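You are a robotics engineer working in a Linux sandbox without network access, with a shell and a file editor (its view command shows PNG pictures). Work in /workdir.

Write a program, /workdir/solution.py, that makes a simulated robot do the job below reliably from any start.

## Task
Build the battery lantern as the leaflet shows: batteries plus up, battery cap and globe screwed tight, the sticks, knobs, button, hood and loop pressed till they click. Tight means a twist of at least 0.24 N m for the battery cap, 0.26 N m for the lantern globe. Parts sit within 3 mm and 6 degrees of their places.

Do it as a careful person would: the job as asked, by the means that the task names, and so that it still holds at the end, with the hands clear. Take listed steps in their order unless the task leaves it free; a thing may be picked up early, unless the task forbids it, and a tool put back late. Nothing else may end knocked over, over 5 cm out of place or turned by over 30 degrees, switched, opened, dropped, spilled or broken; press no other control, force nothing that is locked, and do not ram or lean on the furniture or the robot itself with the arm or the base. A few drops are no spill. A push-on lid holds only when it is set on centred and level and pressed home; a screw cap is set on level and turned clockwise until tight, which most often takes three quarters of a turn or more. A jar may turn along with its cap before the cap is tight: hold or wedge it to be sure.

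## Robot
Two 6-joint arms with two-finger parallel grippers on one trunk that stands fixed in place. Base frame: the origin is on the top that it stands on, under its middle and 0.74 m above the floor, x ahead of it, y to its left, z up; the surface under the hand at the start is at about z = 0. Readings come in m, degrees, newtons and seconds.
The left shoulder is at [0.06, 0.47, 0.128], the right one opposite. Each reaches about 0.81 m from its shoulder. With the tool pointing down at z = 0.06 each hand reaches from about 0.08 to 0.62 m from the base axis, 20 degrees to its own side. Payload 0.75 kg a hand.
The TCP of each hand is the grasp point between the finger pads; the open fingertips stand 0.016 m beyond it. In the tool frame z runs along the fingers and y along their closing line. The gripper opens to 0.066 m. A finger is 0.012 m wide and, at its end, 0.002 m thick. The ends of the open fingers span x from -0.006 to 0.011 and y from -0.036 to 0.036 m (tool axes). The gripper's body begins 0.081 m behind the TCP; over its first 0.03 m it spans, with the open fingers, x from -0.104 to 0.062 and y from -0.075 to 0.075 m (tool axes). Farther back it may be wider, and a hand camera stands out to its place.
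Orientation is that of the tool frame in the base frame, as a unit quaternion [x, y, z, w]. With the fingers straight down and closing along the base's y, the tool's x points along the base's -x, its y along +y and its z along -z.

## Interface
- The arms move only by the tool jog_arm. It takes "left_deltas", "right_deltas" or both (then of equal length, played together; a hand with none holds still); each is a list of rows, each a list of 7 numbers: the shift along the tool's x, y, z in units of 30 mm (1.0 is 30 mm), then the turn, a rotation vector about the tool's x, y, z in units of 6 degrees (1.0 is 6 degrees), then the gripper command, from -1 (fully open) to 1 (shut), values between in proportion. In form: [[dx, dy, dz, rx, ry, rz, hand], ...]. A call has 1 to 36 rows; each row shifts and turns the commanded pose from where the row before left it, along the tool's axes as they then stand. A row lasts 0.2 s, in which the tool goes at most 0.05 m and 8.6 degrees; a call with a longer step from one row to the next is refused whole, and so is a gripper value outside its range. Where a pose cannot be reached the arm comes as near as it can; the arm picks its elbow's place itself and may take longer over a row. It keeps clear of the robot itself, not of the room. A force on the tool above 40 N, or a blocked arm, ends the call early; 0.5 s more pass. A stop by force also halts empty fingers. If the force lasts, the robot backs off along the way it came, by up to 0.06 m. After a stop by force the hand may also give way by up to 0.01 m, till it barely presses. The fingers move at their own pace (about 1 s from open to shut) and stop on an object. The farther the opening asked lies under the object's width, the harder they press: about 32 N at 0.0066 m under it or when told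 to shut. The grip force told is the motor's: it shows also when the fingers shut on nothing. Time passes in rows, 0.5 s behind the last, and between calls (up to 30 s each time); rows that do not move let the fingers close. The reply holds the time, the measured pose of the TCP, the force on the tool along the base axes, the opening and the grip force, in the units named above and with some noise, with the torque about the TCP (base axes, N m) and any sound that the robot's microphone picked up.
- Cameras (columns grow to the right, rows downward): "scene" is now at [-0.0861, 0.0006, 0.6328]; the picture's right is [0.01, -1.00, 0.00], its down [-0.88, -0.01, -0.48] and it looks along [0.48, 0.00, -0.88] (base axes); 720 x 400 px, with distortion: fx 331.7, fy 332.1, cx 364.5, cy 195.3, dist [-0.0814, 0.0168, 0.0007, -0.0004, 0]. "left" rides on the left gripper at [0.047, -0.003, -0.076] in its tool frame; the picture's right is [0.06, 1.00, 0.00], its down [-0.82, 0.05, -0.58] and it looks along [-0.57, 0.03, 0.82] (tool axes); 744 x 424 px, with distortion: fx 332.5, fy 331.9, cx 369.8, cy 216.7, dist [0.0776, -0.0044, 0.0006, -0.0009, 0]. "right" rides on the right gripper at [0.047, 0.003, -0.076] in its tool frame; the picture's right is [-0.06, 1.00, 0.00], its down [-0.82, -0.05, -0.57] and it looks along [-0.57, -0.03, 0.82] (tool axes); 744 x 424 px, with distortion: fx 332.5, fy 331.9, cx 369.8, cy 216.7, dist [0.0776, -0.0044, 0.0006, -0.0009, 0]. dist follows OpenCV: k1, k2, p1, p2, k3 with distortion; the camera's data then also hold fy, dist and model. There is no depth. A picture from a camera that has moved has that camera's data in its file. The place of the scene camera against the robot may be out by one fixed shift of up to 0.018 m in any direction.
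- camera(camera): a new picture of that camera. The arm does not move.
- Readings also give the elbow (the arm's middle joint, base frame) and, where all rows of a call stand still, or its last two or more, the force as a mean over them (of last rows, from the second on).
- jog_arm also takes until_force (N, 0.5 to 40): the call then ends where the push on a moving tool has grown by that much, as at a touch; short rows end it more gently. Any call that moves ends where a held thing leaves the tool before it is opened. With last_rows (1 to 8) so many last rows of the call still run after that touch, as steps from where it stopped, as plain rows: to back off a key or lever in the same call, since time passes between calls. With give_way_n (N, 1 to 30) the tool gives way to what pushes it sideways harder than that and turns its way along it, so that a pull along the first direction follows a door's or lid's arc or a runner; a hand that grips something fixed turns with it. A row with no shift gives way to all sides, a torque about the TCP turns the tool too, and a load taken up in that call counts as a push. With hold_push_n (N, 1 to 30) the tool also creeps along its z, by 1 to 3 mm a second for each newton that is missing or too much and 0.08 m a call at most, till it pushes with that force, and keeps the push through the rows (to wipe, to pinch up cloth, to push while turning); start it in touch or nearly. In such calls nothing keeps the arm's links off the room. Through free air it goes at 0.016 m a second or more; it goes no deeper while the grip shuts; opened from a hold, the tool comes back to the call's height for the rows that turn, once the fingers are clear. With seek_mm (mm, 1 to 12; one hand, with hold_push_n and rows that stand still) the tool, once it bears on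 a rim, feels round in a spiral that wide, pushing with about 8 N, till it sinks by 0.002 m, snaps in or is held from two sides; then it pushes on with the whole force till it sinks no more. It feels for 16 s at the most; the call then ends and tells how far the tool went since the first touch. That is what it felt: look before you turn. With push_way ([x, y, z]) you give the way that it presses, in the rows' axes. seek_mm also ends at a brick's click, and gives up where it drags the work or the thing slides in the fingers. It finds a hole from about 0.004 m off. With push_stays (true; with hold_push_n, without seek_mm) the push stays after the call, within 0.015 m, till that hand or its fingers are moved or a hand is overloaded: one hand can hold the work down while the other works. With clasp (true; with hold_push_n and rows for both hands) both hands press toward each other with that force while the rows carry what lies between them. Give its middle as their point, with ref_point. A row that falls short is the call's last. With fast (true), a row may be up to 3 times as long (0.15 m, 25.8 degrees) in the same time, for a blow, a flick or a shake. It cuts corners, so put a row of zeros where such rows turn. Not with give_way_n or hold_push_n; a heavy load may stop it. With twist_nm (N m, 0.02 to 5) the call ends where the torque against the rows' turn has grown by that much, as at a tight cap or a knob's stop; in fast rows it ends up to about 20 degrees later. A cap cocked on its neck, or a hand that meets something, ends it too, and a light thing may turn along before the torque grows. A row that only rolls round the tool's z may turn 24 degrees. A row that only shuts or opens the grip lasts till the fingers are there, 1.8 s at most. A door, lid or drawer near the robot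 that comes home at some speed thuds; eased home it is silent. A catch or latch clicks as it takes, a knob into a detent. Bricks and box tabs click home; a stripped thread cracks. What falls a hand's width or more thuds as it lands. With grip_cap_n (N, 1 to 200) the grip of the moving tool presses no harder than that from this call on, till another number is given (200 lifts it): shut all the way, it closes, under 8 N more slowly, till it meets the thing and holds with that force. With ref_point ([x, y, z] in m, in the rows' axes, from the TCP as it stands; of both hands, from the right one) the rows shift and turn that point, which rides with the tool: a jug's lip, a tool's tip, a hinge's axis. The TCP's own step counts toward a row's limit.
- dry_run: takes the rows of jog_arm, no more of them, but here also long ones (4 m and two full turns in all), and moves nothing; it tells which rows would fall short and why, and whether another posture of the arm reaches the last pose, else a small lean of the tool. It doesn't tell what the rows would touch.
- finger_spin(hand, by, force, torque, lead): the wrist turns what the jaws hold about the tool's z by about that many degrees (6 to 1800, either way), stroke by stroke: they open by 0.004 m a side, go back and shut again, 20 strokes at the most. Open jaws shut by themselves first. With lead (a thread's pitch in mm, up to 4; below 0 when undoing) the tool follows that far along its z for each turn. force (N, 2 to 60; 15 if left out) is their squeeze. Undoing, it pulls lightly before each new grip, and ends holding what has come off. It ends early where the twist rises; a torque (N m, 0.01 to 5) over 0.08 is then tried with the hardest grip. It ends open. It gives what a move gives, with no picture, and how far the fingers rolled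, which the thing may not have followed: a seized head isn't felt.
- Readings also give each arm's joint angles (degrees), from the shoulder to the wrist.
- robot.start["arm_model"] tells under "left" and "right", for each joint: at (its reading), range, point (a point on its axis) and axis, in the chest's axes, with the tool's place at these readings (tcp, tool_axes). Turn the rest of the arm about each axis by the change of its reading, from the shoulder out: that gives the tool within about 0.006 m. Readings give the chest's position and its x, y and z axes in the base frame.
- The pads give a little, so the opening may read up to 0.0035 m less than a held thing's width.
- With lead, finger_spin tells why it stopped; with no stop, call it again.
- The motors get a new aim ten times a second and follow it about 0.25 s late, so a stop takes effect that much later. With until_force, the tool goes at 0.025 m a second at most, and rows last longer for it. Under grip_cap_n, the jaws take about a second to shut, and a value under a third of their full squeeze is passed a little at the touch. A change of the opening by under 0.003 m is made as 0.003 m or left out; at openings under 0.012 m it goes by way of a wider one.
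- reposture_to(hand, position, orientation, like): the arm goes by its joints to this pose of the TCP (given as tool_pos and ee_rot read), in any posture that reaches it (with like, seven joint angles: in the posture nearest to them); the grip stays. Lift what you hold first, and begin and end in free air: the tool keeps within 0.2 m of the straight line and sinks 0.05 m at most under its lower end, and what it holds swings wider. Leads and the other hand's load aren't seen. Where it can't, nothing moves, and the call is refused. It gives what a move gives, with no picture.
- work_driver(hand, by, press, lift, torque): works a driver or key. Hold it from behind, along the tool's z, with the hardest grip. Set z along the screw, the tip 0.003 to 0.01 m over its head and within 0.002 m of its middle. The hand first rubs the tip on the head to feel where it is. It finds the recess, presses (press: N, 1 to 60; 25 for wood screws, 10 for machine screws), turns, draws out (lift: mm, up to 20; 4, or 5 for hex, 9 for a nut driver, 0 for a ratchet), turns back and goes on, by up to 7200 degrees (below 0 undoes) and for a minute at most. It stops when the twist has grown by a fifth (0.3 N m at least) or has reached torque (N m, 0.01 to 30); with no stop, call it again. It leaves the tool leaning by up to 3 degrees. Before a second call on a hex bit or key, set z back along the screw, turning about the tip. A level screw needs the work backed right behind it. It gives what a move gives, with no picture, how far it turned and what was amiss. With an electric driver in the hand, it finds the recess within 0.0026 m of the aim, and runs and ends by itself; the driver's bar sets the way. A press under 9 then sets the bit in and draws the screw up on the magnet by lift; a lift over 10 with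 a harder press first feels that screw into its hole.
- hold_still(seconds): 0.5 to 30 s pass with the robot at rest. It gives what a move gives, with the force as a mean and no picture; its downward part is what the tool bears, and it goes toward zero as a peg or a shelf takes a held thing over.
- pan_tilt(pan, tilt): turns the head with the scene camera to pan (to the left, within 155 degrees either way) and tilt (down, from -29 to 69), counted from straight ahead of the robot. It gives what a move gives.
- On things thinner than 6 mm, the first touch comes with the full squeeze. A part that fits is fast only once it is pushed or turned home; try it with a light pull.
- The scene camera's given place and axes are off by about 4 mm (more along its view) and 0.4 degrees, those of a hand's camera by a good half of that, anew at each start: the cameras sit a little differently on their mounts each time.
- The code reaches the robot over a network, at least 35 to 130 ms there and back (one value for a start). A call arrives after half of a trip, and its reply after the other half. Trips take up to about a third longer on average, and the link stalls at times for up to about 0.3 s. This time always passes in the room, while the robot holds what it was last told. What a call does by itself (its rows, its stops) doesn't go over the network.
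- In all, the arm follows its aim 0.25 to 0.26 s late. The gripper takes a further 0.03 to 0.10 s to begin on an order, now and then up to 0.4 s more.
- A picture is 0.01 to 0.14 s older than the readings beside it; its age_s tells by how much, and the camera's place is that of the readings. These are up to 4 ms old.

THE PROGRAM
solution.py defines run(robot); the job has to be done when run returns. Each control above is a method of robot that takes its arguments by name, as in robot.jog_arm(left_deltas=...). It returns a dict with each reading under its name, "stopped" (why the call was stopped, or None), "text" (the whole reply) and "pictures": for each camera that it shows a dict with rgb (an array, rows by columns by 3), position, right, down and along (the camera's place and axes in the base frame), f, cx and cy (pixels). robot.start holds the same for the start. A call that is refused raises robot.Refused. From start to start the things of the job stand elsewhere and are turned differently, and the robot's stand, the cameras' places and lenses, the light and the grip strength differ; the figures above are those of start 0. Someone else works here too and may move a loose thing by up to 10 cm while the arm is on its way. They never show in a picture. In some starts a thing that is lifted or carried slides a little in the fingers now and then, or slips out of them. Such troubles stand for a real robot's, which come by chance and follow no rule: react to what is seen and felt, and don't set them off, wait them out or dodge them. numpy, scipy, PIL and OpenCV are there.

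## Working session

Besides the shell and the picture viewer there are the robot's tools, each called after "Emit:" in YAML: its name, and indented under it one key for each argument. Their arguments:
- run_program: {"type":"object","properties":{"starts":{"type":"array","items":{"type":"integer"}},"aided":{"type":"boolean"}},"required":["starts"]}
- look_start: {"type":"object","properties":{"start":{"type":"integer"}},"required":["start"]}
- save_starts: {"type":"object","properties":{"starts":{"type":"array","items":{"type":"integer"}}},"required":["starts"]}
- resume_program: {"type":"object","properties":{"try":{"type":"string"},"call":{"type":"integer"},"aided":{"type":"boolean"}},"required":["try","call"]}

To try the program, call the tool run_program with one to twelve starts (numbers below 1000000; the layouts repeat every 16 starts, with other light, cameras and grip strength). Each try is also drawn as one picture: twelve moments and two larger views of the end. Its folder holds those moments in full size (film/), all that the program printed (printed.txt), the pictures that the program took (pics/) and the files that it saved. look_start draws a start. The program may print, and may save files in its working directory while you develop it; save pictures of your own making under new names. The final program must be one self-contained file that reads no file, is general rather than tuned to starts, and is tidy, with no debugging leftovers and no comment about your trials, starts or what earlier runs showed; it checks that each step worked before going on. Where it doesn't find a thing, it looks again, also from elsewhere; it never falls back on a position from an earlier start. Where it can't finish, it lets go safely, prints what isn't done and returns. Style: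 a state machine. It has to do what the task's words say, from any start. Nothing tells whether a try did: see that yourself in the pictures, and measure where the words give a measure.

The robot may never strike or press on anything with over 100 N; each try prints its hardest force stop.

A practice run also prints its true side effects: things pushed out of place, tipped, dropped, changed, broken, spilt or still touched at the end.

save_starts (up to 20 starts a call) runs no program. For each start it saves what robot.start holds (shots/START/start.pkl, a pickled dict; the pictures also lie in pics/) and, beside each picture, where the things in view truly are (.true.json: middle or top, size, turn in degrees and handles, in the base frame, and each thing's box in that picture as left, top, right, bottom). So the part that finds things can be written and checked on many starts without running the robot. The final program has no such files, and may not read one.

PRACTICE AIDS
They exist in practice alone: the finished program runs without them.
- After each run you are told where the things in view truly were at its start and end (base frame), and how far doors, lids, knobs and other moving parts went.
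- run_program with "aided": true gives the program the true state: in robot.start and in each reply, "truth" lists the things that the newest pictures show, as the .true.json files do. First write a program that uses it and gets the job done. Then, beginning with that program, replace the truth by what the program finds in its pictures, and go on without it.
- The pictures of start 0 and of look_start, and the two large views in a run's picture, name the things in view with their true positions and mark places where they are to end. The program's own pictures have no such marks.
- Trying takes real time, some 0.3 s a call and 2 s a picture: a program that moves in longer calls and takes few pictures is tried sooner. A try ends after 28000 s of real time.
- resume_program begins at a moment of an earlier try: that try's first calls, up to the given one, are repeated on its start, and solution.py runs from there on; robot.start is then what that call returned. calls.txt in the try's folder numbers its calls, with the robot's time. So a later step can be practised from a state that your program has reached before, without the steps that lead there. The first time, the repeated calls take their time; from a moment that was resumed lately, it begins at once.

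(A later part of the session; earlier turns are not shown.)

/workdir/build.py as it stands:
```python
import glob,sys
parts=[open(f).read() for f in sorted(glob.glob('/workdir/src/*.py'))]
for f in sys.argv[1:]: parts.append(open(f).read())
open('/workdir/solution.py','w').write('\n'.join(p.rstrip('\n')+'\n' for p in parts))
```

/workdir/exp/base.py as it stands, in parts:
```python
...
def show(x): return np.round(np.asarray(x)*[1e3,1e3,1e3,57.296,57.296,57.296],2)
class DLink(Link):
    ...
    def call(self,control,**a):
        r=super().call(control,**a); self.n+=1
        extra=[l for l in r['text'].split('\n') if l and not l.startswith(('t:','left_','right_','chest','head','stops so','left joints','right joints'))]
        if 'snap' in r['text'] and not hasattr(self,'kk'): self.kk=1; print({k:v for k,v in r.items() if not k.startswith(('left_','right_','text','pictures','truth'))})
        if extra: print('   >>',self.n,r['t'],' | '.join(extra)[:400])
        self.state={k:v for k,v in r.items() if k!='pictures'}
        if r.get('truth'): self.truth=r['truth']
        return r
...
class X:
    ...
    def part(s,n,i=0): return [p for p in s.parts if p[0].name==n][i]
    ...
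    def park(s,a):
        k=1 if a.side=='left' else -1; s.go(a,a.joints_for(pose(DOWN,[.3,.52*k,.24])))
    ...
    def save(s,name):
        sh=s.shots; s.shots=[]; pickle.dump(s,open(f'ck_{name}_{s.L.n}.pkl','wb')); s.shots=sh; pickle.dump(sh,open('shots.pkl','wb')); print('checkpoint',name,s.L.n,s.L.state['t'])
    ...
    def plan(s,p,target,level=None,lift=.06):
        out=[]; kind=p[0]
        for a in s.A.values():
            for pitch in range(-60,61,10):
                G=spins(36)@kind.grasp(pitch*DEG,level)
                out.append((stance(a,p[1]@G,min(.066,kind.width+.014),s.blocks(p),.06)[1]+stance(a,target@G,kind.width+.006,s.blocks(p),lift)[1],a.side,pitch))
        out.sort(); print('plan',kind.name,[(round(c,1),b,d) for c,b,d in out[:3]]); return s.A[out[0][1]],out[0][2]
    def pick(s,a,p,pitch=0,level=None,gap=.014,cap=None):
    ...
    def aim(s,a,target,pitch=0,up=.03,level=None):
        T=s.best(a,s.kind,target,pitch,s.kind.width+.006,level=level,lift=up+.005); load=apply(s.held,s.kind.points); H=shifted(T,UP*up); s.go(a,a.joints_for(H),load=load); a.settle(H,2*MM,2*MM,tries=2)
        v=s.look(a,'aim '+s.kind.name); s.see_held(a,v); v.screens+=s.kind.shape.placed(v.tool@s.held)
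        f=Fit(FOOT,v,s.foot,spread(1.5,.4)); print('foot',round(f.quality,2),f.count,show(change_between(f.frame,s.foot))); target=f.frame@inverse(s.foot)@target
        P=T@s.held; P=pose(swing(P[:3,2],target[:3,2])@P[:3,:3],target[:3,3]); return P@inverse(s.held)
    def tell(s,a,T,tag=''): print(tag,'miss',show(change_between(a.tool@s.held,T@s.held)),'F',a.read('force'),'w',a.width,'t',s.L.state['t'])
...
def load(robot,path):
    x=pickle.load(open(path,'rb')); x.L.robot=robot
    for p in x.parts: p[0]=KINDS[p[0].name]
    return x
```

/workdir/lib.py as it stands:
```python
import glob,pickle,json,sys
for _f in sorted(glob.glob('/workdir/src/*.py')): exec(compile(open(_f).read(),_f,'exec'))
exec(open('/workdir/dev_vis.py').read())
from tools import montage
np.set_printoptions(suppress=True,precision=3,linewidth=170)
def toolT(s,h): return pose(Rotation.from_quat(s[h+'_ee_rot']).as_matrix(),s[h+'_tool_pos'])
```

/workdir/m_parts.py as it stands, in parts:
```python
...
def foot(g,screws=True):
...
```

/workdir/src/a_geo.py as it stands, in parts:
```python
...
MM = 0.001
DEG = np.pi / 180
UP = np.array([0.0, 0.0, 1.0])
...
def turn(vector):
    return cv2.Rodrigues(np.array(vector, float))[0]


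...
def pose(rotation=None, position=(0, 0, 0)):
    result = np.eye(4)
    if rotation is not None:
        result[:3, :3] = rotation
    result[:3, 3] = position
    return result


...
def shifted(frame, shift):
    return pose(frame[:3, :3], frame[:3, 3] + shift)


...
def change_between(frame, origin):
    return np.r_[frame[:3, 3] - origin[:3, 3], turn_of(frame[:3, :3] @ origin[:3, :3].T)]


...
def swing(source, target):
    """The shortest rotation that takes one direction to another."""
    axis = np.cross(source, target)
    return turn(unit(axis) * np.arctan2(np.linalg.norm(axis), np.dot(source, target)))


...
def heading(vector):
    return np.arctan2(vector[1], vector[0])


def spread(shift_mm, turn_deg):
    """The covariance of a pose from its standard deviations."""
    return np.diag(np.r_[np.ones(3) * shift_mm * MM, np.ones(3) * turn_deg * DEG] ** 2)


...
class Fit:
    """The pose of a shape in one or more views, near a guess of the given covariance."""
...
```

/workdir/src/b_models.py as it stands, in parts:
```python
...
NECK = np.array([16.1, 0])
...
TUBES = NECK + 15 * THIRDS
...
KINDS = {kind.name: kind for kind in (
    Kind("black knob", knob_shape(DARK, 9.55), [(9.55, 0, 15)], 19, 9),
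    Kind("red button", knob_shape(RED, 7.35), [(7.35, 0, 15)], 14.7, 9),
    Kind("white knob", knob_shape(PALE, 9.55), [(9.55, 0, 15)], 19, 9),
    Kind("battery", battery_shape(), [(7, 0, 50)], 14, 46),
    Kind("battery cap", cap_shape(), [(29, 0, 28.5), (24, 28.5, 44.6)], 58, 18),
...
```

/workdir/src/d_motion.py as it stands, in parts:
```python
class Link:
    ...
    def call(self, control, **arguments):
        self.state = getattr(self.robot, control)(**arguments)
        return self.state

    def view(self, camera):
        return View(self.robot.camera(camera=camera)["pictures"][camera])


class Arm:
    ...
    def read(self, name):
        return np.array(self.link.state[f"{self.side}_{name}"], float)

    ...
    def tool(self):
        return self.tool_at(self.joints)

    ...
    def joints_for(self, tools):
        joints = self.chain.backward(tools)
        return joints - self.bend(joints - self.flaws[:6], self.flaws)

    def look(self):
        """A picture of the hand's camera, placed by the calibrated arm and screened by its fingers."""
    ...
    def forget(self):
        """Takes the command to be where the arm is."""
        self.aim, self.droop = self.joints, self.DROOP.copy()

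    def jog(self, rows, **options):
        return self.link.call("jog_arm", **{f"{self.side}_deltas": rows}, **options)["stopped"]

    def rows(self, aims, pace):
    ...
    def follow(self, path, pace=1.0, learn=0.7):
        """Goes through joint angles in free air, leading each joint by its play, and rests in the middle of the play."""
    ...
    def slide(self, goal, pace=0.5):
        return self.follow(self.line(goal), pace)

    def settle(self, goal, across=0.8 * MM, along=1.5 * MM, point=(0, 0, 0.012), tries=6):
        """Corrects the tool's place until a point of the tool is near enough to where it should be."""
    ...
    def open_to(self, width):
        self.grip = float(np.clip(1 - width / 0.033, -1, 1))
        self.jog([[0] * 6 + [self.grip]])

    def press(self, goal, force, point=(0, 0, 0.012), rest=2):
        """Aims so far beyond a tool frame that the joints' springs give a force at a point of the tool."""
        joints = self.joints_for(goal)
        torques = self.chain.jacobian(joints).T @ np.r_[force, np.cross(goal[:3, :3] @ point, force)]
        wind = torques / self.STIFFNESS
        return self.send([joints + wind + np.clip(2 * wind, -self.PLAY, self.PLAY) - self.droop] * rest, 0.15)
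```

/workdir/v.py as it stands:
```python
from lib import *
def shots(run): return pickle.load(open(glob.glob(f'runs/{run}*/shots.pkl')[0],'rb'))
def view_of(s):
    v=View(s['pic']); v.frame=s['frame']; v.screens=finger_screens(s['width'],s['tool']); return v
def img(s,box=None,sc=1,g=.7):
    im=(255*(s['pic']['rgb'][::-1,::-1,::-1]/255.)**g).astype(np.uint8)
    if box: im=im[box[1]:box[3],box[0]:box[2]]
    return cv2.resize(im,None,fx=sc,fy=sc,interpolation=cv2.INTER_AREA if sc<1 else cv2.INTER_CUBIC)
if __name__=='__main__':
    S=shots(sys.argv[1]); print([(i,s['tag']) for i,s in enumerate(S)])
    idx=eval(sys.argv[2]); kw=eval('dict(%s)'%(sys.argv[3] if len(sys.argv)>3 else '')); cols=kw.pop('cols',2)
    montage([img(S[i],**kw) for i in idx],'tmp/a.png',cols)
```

```bash
cd /workdir; head -42 runs/013_start0/printed.txt | cut -c1-210; python v.py 013 "[1,2,3,4,5,14]" "sc=.45,cols=3"
```

```text
10 [-0.24  0.43  0.99  0.08  0.14 -0.01] [ 0.3 -0.7 14.2]
{'stopped': None, 't': 269.6, "left joints allow a turn about the tool's z of": [170.0, -170.0], 'chest position': [-0.0, 0.0002, 0.1279], 'chest axes': [[1.0, 0.0, 0.0002], [0.0, 1.0, 0.0], [-0.0002, 0.0, 1.0]
   >> 169 269.6 heard: snap
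15 [-0.54  0.53 -0.22 -0.15  0.02  0.07] [ 0.7 -2.3 17.4]
plan battery [(np.float64(1.1), 'left', -10), (np.float64(1.6), 'left', 10), (np.float64(2.6), 'left', -20)]
best battery [-58.25   8.56 113.58  -1.63  47.67   4.74] 0.21
found 0.9 [ 2.12  1.48 -0.22 -0.01 -0.09 -0.01]
settled True [-0.62  0.32  0.69 -0.03 -0.09 -0.13]
width 0.0127 32.2
width 0.0127
held 0.96 76 [ 0.33  0.55 -0.29 -0.01 -0.17  3.99] [ 9.72  0.55 57.93]
best battery [-62.8   41.65  55.02  -0.22  73.25  -2.58] 0.86
held 0.79 76 [ 0.3   0.06 -0.44 -0.    0.01  0.6 ] [10.02  0.61 57.49]
foot 0.87 220 [ 0.78 -0.12 -0.28 -0.07 -0.21  0.42]
 miss [-0.43 -0.2  39.18  0.   -0.17 -0.  ] F [ 1.5 -2.3 -0.2] w 0.0127 t 295.3
0.02 miss [-0.28  0.22 20.47  0.11  0.04  0.04] F [-0.9  1.7 -0.4] w 0.0127 t 296.7
0.005 miss [-0.54 -0.45  6.96 -0.15  0.07  0.16] F [0.  0.3 1.2] w 0.0127 t 298.2
-0.003 miss [-0.   -0.51 -0.43 -0.11 -0.09  0.15] F [-0.3  1.6  1.1] w 0.0127 t 299.3
-0.008 miss [ 0.63 -2.26 -0.83 -0.64 -0.32  0.09] F [-1.3  0.8  7.3] w 0.0127 t 300.5
plan battery [(np.float64(0.0), 'right', 0), (np.float64(0.6), 'right', -10), (np.float64(0.8), 'right', 10)]
best battery [84.61 40.7  60.34 -2.19 79.08 13.81] 0.01
   >> 199 310.5 right hand out of reach, approached as far as the arm can: row 14 (row 14: the arm would meet the other arm; short by 0.027 m and 2.0 degrees)
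found 0.0 [0. 0. 0. 0. 0. 0.]
   >> 202 312.1 right hand out of reach, approached as far as the arm can: row 4 (row 4: the arm would meet the other arm; short by 0.004 m and 0.0 degrees)
   >> 203 312.9 right hand out of reach, approached as far as the arm can: row 1 (row 1: the arm would meet the other arm; short by 0.043 m and 4.0 degrees)
   >> 204 314.0 right hand out of reach, approached as far as the arm can: row 2 (row 2: the arm would meet the other arm; short by 0.046 m and 4.0 degrees) | stopped in row 3 (right hand): the arm was blocked 
   >> 205 314.9 right hand out of reach, approached as far as the arm can: row 2 (row 2: the arm would meet the other arm; short by 0.033 m and 4.0 degrees)
   >> 206 318.8 right hand out of reach, approached as far as the arm can: row 16 (row 16: the arm would meet the other arm; short by 0.012 m and 1.0 degrees)
   >> 207 319.5 right hand out of reach, approached as far as the arm can: row 1 (row 1: the arm would meet the other arm; short by 0.045 m and 4.0 degrees)
   >> 208 320.3 right hand out of reach, approached as far as the arm can: row 1 (row 1: the arm would meet the other arm; short by 0.047 m and 4.0 degrees)
   >> 209 321.1 right hand out of reach, approached as far as the arm can: row 1 (row 1: the arm would meet the other arm; short by 0.046 m and 4.0 degrees)
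   >> 210 321.8 right hand out of reach, approached as far as the arm can: row 1 (row 1: the arm would meet the other arm; short by 0.044 m and 4.0 degrees)
   >> 211 322.6 right hand out of reach, approached as far as the arm can: row 1 (row 1: the arm would meet the other arm; short by 0.039 m and 4.0 degrees)
   >> 212 323.4 right hand out of reach, approached as far as the arm can: row 1 (row 1: the arm would meet the other arm; short by 0.042 m and 5.0 degrees)
settled False [ 185.81 -181.8    95.5    -0.39   -2.41  -29.56]
width 0.0 24.7
   >> 214 325.3 right hand out of reach, approached as far as the arm can: row 1 (row 1: the arm would meet the other arm; short by 0.003 m and 0.0 degrees)
width 0.0
held 0.0 96 [ 0.02 -0.    0.   -0.01 -0.04  0.22] [ 15.03  -0.   142.89]
best battery [57.68 38.24 60.5  -2.19 81.37 -0.24] 0.0
held 0.04 96 [ 0.17  0.01 -0.01  0.02 -0.58  0.83] [ 15.19   0.   142.88]
foot 0.77 26 [ 0.83 -0.08  0.32 -0.01  0.03  0.07]
[(0, 'find battery'), (1, 'held battery'), (2, 'aim battery'), (3, 'in'), (4, 'after'), (5, 'find battery'), (6, 'held battery'), (7, 'aim battery'), (8, 'in'), (9, 'after'), (10, 'find battery'), (11, 'held battery'), (12, 'aim battery'), (13, 'in'), (14, 'after')]
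```

```bash
cd /workdir; python - <<'E'
p='src/d_motion.py'; s=open(p).read()
s=s.replace('''        return self.link.call("jog_arm", **{f"{self.side}_deltas": rows}, **options)["stopped"]
''','''        reply = self.link.call("jog_arm", **{f"{self.side}_deltas": rows}, **options)
        return reply["stopped"] or ("out of reach" if "out of reach" in reply["text"] else None)
''')
open(p,'w').write(s)
p='exp/base.py'; s=open(p).read()
s=s.replace("print({k:v for k,v in r.items() if not k.startswith(('left_','right_','text','pictures','truth'))})","print([k for k in r if not k.startswith(('left_','right_'))])")
s=s.replace("        return s.A[out","        return s.A[out").replace("; return s.A[out[0][1]],out[0][2]","; a=s.A[out[0][1]]; o=[b for b in s.A.values() if b is not a][0]\n        if abs(o.tool[1,3])<.5: s.park(o)\n        return a,out[0][2]")
s=s.replace("[(round(c,1),b,d)","[(round(float(c),1),b,d)")
open(p,'w').write(s)
E
cat > exp/e3.py <<'E'
def run(robot):
    x=load(robot,'/workdir/runs/013_start0/ck_batteries_267.pkl')
    a=x.A['right']; a.forget(); x.park(a); K=KINDS['battery']
    x.parts+=[[K,pose(None,[.118,.062,0])]]+[[K,x.foot@pose(None,np.r_[TUBES[i],20]*MM)] for i in(1,2)]
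    p=x.part('battery'); G=x.foot@pose(None,np.r_[TUBES[0],20]*MM); a,pitch=x.plan(p,G)
    x.pick(a,p,pitch); T=x.aim(a,G,pitch,up=.05); H=shifted(T,UP*.039); a.slide(H); a.settle(H,point=x.held[:3,3]); x.tell(a,T)
    for z in(.02,0): a.slide(shifted(T,UP*z)); x.tell(a,T,z)
    a.open_to(x.kind.width+.006); a.slide(shifted(a.tool,UP*.03)); a.open_to(.066); x.look(a,'after'); x.parts.append([K,G])
    p=x.part('battery cap'); p[1]=p[1]@pose(turn(UP*90*DEG)); G=x.foot@pose(None,np.r_[NECK,44]*MM); a,pitch=x.plan(p,G)
    x.pick(a,p,0); T=x.aim(a,G,0,up=.04); H=shifted(T,UP*.028); a.slide(H); a.settle(H,point=x.held[:3,3]); x.tell(a,T)
    for z in(.014,.008,.004): a.slide(shifted(T,UP*z)); x.tell(a,T,z); a.follow([a.joints_for(shifted(T,UP*z))],learn=0);  x.tell(a,T,z)
    a.press(T,-UP*5); x.tell(a,T,'5N'); x.look(a,'set'); x.T=T; x.save('capset')
    r=x.L.call('finger_spin',hand=a.side,by=720,lead=3,torque=.35); print([k for k in r if not k.startswith(('left_','right_'))]); x.tell(a,T,'spun'); x.look(a,'spun'); a.forget(); a.grip=-1.
    a.open_to(.066); a.slide(shifted(a.tool,UP*.05)); x.look(a,'after'); x.save('cap'); x.park(a); x.L.view('scene')
E
python build.py exp/base.py exp/e3.py
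```

```text
(no output)
```

Emit:
resume_program:
  try: "runs/013_start0"
  call: 267
  aided: true

```text
start 0: the program ran to its end; ended at 544 s after 61 calls; force stops 0; side effects: none; picture: runs/014_start0/film.png
truly, at the start (base frame, m): battery middle [0.265, 0.136, 0.025], turned -92.0 degrees; battery middle [0.117, 0.061, 0.025], turned 13.0 degrees; battery middle [0.287, 0.203, 0.025], turned -106.0 degrees; seal ring middle [0.407, -0.18, 0.004], turned -34.0 degrees; reflector cap middle [0.273, -0.155, 0.01], turned -167.0 degrees; battery cap middle [0.121, -0.089, 0.023], turned -106.0 degrees; led stick middle [0.407, 0.268, 0.044], turned -90.0 degrees; led stick middle [0.407, 0.22, 0.044], turned -90.0 degrees; led stick middle [0.407, 0.172, 0.044], turned -90.0 degrees; lantern globe middle [0.189, 0.02, 0.028], turned -8.0 degrees; lantern hood middle [0.329, -0.369, 0.019], turned 7.0 degrees; carry loop middle [0.088, 0.31, 0.006], turned 2.0 degrees; black knob middle [0.153, 0.135, 0.008], turned 168.0 degrees; red button middle [0.344, 0.369, 0.008], turned -72.0 degrees; white knob middle [0.334, 0.102, 0.008], turned 27.0 degrees; lantern foot middle [0.315, -0.03, 0.03], turned -90.0 degrees
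truly, at the end (base frame, m): seal ring middle [0.407, -0.18, 0.004], turned -34.0 degrees; reflector cap middle [0.273, -0.155, 0.01], turned -167.0 degrees; battery cap middle [0.332, -0.029, 0.069], turned -116.0 degrees; led stick middle [0.407, 0.268, 0.044], turned -90.0 degrees; led stick middle [0.407, 0.22, 0.044], turned -90.0 degrees; led stick middle [0.407, 0.172, 0.044], turned -90.0 degrees; lantern globe middle [0.189, 0.02, 0.028], turned -8.0 degrees; lantern hood middle [0.329, -0.369, 0.019], turned 7.0 degrees; carry loop middle [0.088, 0.31, 0.006], turned 2.0 degrees; black knob middle [0.276, -0.001, 0.028], turned -164.0 degrees; red button middle [0.276, -0.029, 0.028], turned -68.0 degrees; white knob middle [0.276, -0.057, 0.028], turned 12.0 degrees; led driver middle [0.265, -0.725, 0.009], turned -78.0 degrees; insert leaflet middle [0.564, 0.77, 0.133], turned -90.0 degrees; brown kit box left side middle [0.253, -0.859, 0.002], turned to -0.0 degrees (shut 90.0, open 0.0); brown kit box left back ear middle [0.338, -0.86, 0.002], turned to 0.0 degrees (shut 90.0, open 0.0)
truly, parts that move: brown kit box left side turns from 90 (shut) to 0 (open) degrees: -0 at the start, -0 to -0 on the way, -0 at the end; brown kit box left back ear turns from 90 (shut) to 0 (open) degrees: 0 at the start, 0 to 0 on the way, 0 at the end
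plan battery [(0.5, 'right', 0), (1.4, 'right', 10), (1.6, 'right', -10)]
best battery [84.55 40.98 59.83 -2.19 79.31  6.75] 0.0
found 0.8 [ 1.41  1.2   0.21 -0.04  0.11  0.01]
settled True [-0.28 -0.18  0.27 -0.08 -0.1  -0.13]
width 0.0127 32.5
width 0.0127
held 0.87 73 [ 0.38  0.14 -0.55 -0.28  0.09  0.79] [ 2.86  0.14 57.73]
best battery [57.42 38.03 61.28 -2.19 80.81 59.5 ] 0.47
held 0.65 71 [ 0.11 -0.08 -0.95  0.1  -0.36  0.76] [ 2.97  0.06 56.78]
foot 0.86 245 [ 0.91 -1.46 -0.54  0.05  0.28  0.12]
 miss [ 0.72 -0.21 39.27  0.05 -0.22 -0.08] F [ 1.6  2.2 -0.9] w 0.0127 t 427.9
0.02 miss [-0.87 -0.7  21.79  0.16 -0.12 -0.1 ] F [-0.5 -0.8 -1.6] w 0.0127 t 429.3
0 miss [ 0.39  0.44  2.98  0.16 -0.13 -0.09] F [-0.7  0.6 -0.1] w 0.0127 t 430.7
plan battery cap [(0.0, 'right', 0), (0.4, 'right', -10), (0.5, 'left', -10)]
best battery cap [ 81.71  15.78 108.64  -2.19  55.64  -0.09] 0.0
found 0.73 [ 2.62  2.2   0.57 -0.18 -0.04  0.46]
settled True [ 0.42 -0.06  0.27  0.05  0.02 -0.09]
width 0.0566 32.1
width 0.0566
held 0.68 308 [-0.24 -0.01 -0.05 -0.11  0.45 -0.66] [ 3.3  -0.01 30.41]
best battery cap [59.06 36.57 64.64 -2.19 78.91  1.13] 0.01
held 0.63 308 [ 0.24 -0.01  0.01  0.    0.27 -0.05] [ 3.54 -0.02 30.42]
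foot 0.54 122 [ 1.09 -0.59 -0.51  0.3   0.31  0.14]
 miss [ 0.34 -0.12 28.92 -0.02 -0.04  0.2 ] F [-1.2 -0.7 -0.4] w 0.0566 t 461.2
0.014 miss [ 1.18  1.58 15.91  0.44 -0.19  0.11] F [ 0.2 -0.2 -0.9] w 0.0566 t 462.6
0.014 miss [ 0.16  0.09 13.62  0.08  0.    0.11] F [ 0.2 -1.1 -0.5] w 0.0566 t 463.7
0.008 miss [-0.16 -0.1   8.61  0.13 -0.11  0.22] F [-0.4  0.8 -1.8] w 0.0566 t 464.9
0.008 miss [ 0.03 -0.05  8.59 -0.13 -0.11  0.23] F [ 0.5 -0.6 -0.4] w 0.0566 t 466.1
0.004 miss [-0.36  0.2   8.11  0.13 -0.11  0.32] F [-0.6 -0.6  4.1] w 0.0566 t 467.2
0.004 miss [-0.36  0.3   8.1   0.13 -0.11  0.32] F [-2.9 -3.4  3.4] w 0.0566 t 468.4
5N miss [-0.47  0.41  7.99  0.33 -0.26  0.31] F [-2.7 -3.2 17.8] w 0.0566 t 469.8
checkpoint capset 321 469.8
   >> 322 537.3 fingers rolled: 720.0 | strokes: 7
['stopped', 'text', 't', 'chest position', 'chest axes', 'head pan, tilt', 'stops so far', 'fingers rolled', 'strokes', 'truth', 'pictures']
spun miss [ 1.32 -0.93 -3.6   0.01  0.32 63.07] F [-0.1 -0.2  0. ] w 0.066 t 537.3
checkpoint cap 326 539.9
```

```bash
cd /workdir
python v.py 014 "[3,6,7,8,9]" "box=(150,60,600,424),sc=.75,cols=3"; python - <<'E'
import os; os.chdir('/workdir')
exec(open('v.py').read().split('if __name__')[0])
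for s in shots('014'):
    t=s['truth']; t=t['things'] if isinstance(t,dict) else t
    print(s['tag'],[(x['centre'],x['yaw'],x['tilt']) for x in t if x['name']=='battery cap'],round(heading(s['tool'][:3,0])/DEG))
E
```

```text
[(0, 'find battery'), (1, 'held battery'), (2, 'aim battery'), (3, 'after'), (4, 'find battery cap'), (5, 'held battery cap'), (6, 'aim battery cap'), (7, 'set'), (8, 'spun'), (9, 'after')]
find battery [([0.121, -0.089, 0.023], -106.0, 0)] -105
held battery [([0.121, -0.089, 0.023], -106.0, 0)] -100
aim battery [([0.121, -0.089, 0.023], -106.0, 0)] 180
after [([0.121, -0.089, 0.023], -106.0, 0)] -180
find battery cap [([0.121, -0.089, 0.023], -106.0, 0)] -90
held battery cap [([0.122, -0.09, 0.072], -106.0, 0)] -96
aim battery cap [([0.33, -0.029, 0.106], -130.0, 1)] -120
set [([0.332, -0.03, 0.075], -129.0, 0)] -120
spun [([0.332, -0.029, 0.069], -116.0, 0)] -57
after [([0.332, -0.029, 0.069], -116.0, 0)] -57
```

View /workdir/tmp/a.png

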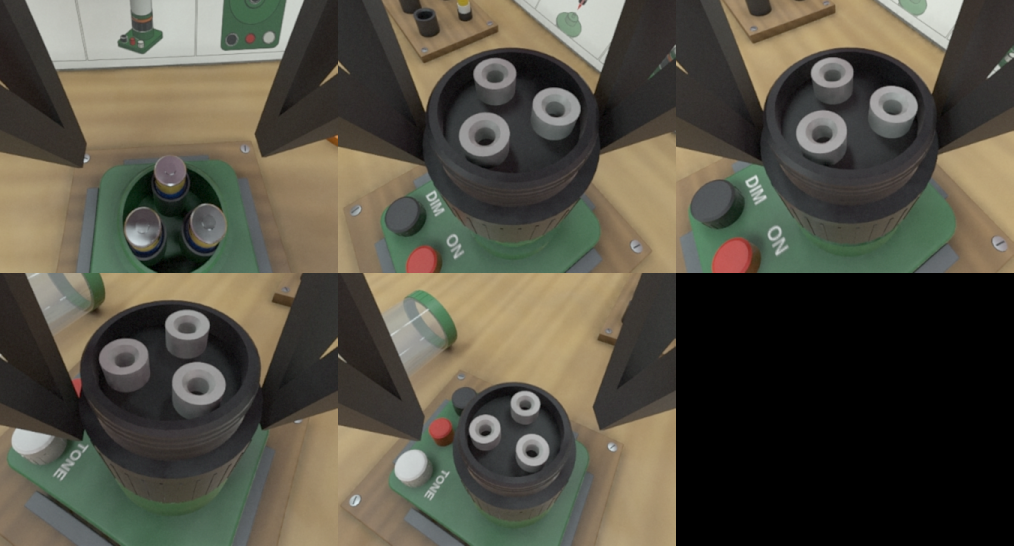

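```bash
cd /workdir; cat > exp/e3.py <<'E'
def capfit(x,a,G,tag='cap'):
    v=x.look(a,tag); K=KINDS['battery cap']
    fs=[Fit(K.shape,v,G@pose(turn(UP*k*15*DEG)),spread([1.5,1.5,1.5],[.3,.3,10]),scales=(5,4,3,2,1,1)) for k in range(8)]; f=max(fs,key=lambda f:f.quality)
    t=x.L.truth; t=t['things'] if isinstance(t,dict) else t
    print('capfit',round(f.quality,2),f.frame[:3,3]*1e3,heading(f.frame[:3,0])/DEG%120,[(o['centre'],o['yaw'],(o['yaw']+90)%120) for o in t if o['name']=='battery cap']); return f.frame
def run(robot):
    x=load(robot,'/workdir/runs/014_start0/ck_cap_326.pkl'); a=x.A['right']; x.parts=[p for p in x.parts if not(p[0].name=='battery')]
    G=capfit(x,a,x.foot@pose(None,np.r_[NECK,46.5]*MM)); R=a.tool[:3,:3]; R=swing(R[:,2],-UP)@R; T=pose(R,G[:3,3]+UP*.03)
    a.slide(shifted(T,UP*.03)); a.settle(shifted(T,UP*.03)); a.slide(T); a.settle(T)
    for k in range(2):
        r=x.L.call('finger_spin',hand=a.side,by=720,lead=3,torque=.35); print(show(change_between(a.tool,T)),a.read('torque')); capfit(x,a,G)
    a.forget(); a.grip=-1.; a.slide(shifted(a.tool,UP*.05)); G=capfit(x,a,shifted(G,-UP*.002)); x.cap=G; x.parts.append([KINDS['battery cap'],G]); x.save('cap')
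    p=x.part('seal ring'); S=G@pose(None,[0,0,.0285]); a,pitch=x.plan(p,S)
    x.pick(a,p,0,cap=4); T=x.aim(a,S,0,up=.04); H=shifted(T,UP*.022); a.slide(H); a.settle(H,point=x.held[:3,3]); x.tell(a,T); x.look(a,'hover'); x.T=T; x.save('ringhover')
    for z in(.014,.008,.004,0): a.slide(shifted(T,UP*z)); x.tell(a,T,z)
    x.look(a,'set'); a.open_to(.066); a.slide(shifted(a.tool,UP*.05)); x.look(a,'after'); x.save('ring'); x.park(a); x.L.view('scene')
E
python build.py exp/base.py exp/e3.py
```

```text
(no output)
```

Emit:
resume_program:
  try: "runs/014_start0"
  call: 326
  aided: true

```text
start 0: the program ran to its end; ended at 621 s after 49 calls; force stops 0; side effects: none; picture: runs/015_start0/film.png
truly, at the start (base frame, m): battery middle [0.265, 0.136, 0.025], turned -92.0 degrees; battery middle [0.117, 0.061, 0.025], turned 13.0 degrees; battery middle [0.287, 0.203, 0.025], turned -106.0 degrees; seal ring middle [0.407, -0.18, 0.004], turned -34.0 degrees; reflector cap middle [0.273, -0.155, 0.01], turned -167.0 degrees; battery cap middle [0.121, -0.089, 0.023], turned -106.0 degrees; led stick middle [0.407, 0.268, 0.044], turned -90.0 degrees; led stick middle [0.407, 0.22, 0.044], turned -90.0 degrees; led stick middle [0.407, 0.172, 0.044], turned -90.0 degrees; lantern globe middle [0.189, 0.02, 0.028], turned -8.0 degrees; lantern hood middle [0.329, -0.369, 0.019], turned 7.0 degrees; carry loop middle [0.088, 0.31, 0.006], turned 2.0 degrees; black knob middle [0.153, 0.135, 0.008], turned 168.0 degrees; red button middle [0.344, 0.369, 0.008], turned -72.0 degrees; white knob middle [0.334, 0.102, 0.008], turned 27.0 degrees; lantern foot middle [0.315, -0.03, 0.03], turned -90.0 degrees
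truly, at the end (base frame, m): seal ring middle [0.338, -0.033, 0.089], turned -14.0 degrees; reflector cap middle [0.273, -0.155, 0.01], turned -167.0 degrees; battery cap middle [0.33, -0.029, 0.069], turned -129.0 degrees; led stick middle [0.407, 0.268, 0.044], turned -90.0 degrees; led stick middle [0.407, 0.22, 0.044], turned -90.0 degrees; led stick middle [0.407, 0.172, 0.044], turned -90.0 degrees; lantern globe middle [0.189, 0.02, 0.028], turned -8.0 degrees; lantern hood middle [0.329, -0.369, 0.019], turned 7.0 degrees; carry loop middle [0.088, 0.31, 0.006], turned 2.0 degrees; black knob middle [0.274, -0.001, 0.028], turned -164.0 degrees; red button middle [0.274, -0.029, 0.028], turned -68.0 degrees; white knob middle [0.274, -0.057, 0.028], turned 12.0 degrees; wire loop middle [0.289, 0.526, 0.024], turned -90.0 degrees; wire loop middle [0.341, 0.524, 0.024], turned -90.0 degrees; wire loop middle [0.289, 0.479, 0.024], turned -90.0 degrees; wire loop middle [0.341, 0.481, 0.024], turned -90.0 degrees
capfit 0.7 [334.29 -27.74  46.02] 94.46292818989939 [([0.332, -0.029, 0.069], -116.0, 94.0)]
   >> 342 569.2 fingers rolled: 13.0 | strokes: 2 | stopped: the twist at the wrist rose to the torque asked for
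[ -0.99  -1.33  -0.83  -0.7    0.11 -19.56] [-0.02  0.    0.01]
capfit 0.67 [333.48 -28.17  45.84] 82.10000031658264 [([0.331, -0.03, 0.069], -128.0, 82.0)]
   >> 344 581.5 fingers rolled: 0.0 | strokes: 2 | stopped: the twist at the wrist rose to the torque asked for
[ -0.07  -0.95  -1.65  -0.39  -0.23 -26.82] [ 0.01  0.02 -0.03]
capfit 0.61 [333.64 -27.99  45.52] 81.9043228839209 [([0.331, -0.03, 0.069], -128.0, 82.0)]
capfit 0.72 [333.85 -28.1   45.9 ] 81.96364612470194 [([0.331, -0.03, 0.069], -128.0, 82.0)]
checkpoint cap 347 584.1
plan seal ring [(6.7, 'right', 0), (inf, 'left', -60), (inf, 'left', -50)]
best seal ring [40.64 27.54 91.78 -2.19 60.78  6.83] 4.8
found 0.99 [ 2.68  1.73 -0.59 -0.03  0.01 -0.05]
settled True [-0.78  0.09 -0.35 -0.21  0.18  0.05]
width 0.035 1.4
width 0.0288
held 0.12 124 [ 0.11 -0.04  0.57  0.02  0.82 -0.4 ] [ 2.48 -0.04 18.84]
best seal ring [59.12 35.95 62.08 -2.41 82.18 -0.62] 1.87
held 0.12 123 [ 0.26 -0.03  0.11 -0.02  0.7   0.74] [ 2.75 -0.08 18.94]
foot 0.28 323 [ 0.53 -0.09 -0.51 -0.44 -0.24  0.  ]
 miss [ 0.   -0.18 22.33  0.   -0.   -0.08] F [ 0.2 -0.8  0.2] w 0.0288 t 609.0
checkpoint ringhover 365 609.0
0.014 miss [ 0.49  0.73 16.32  0.37 -0.19 -0.13] F [-0.6  0.6  1.8] w 0.0288 t 610.2
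0.008 miss [ 0.75  0.79 13.2   0.32 -0.35 -0.05] F [-0.9  0.   6.1] w 0.0288 t 611.4
0.004 miss [ 0.83  0.82 13.2   0.69 -0.54 -0.17] F [-2.1 -3.  11.2] w 0.0288 t 612.5
0 miss [ 0.82  0.94 13.09  1.06 -0.74 -0.03] F [-2.5 -3.2 18.3] w 0.0288 t 613.7
checkpoint ring 373 617.1
```

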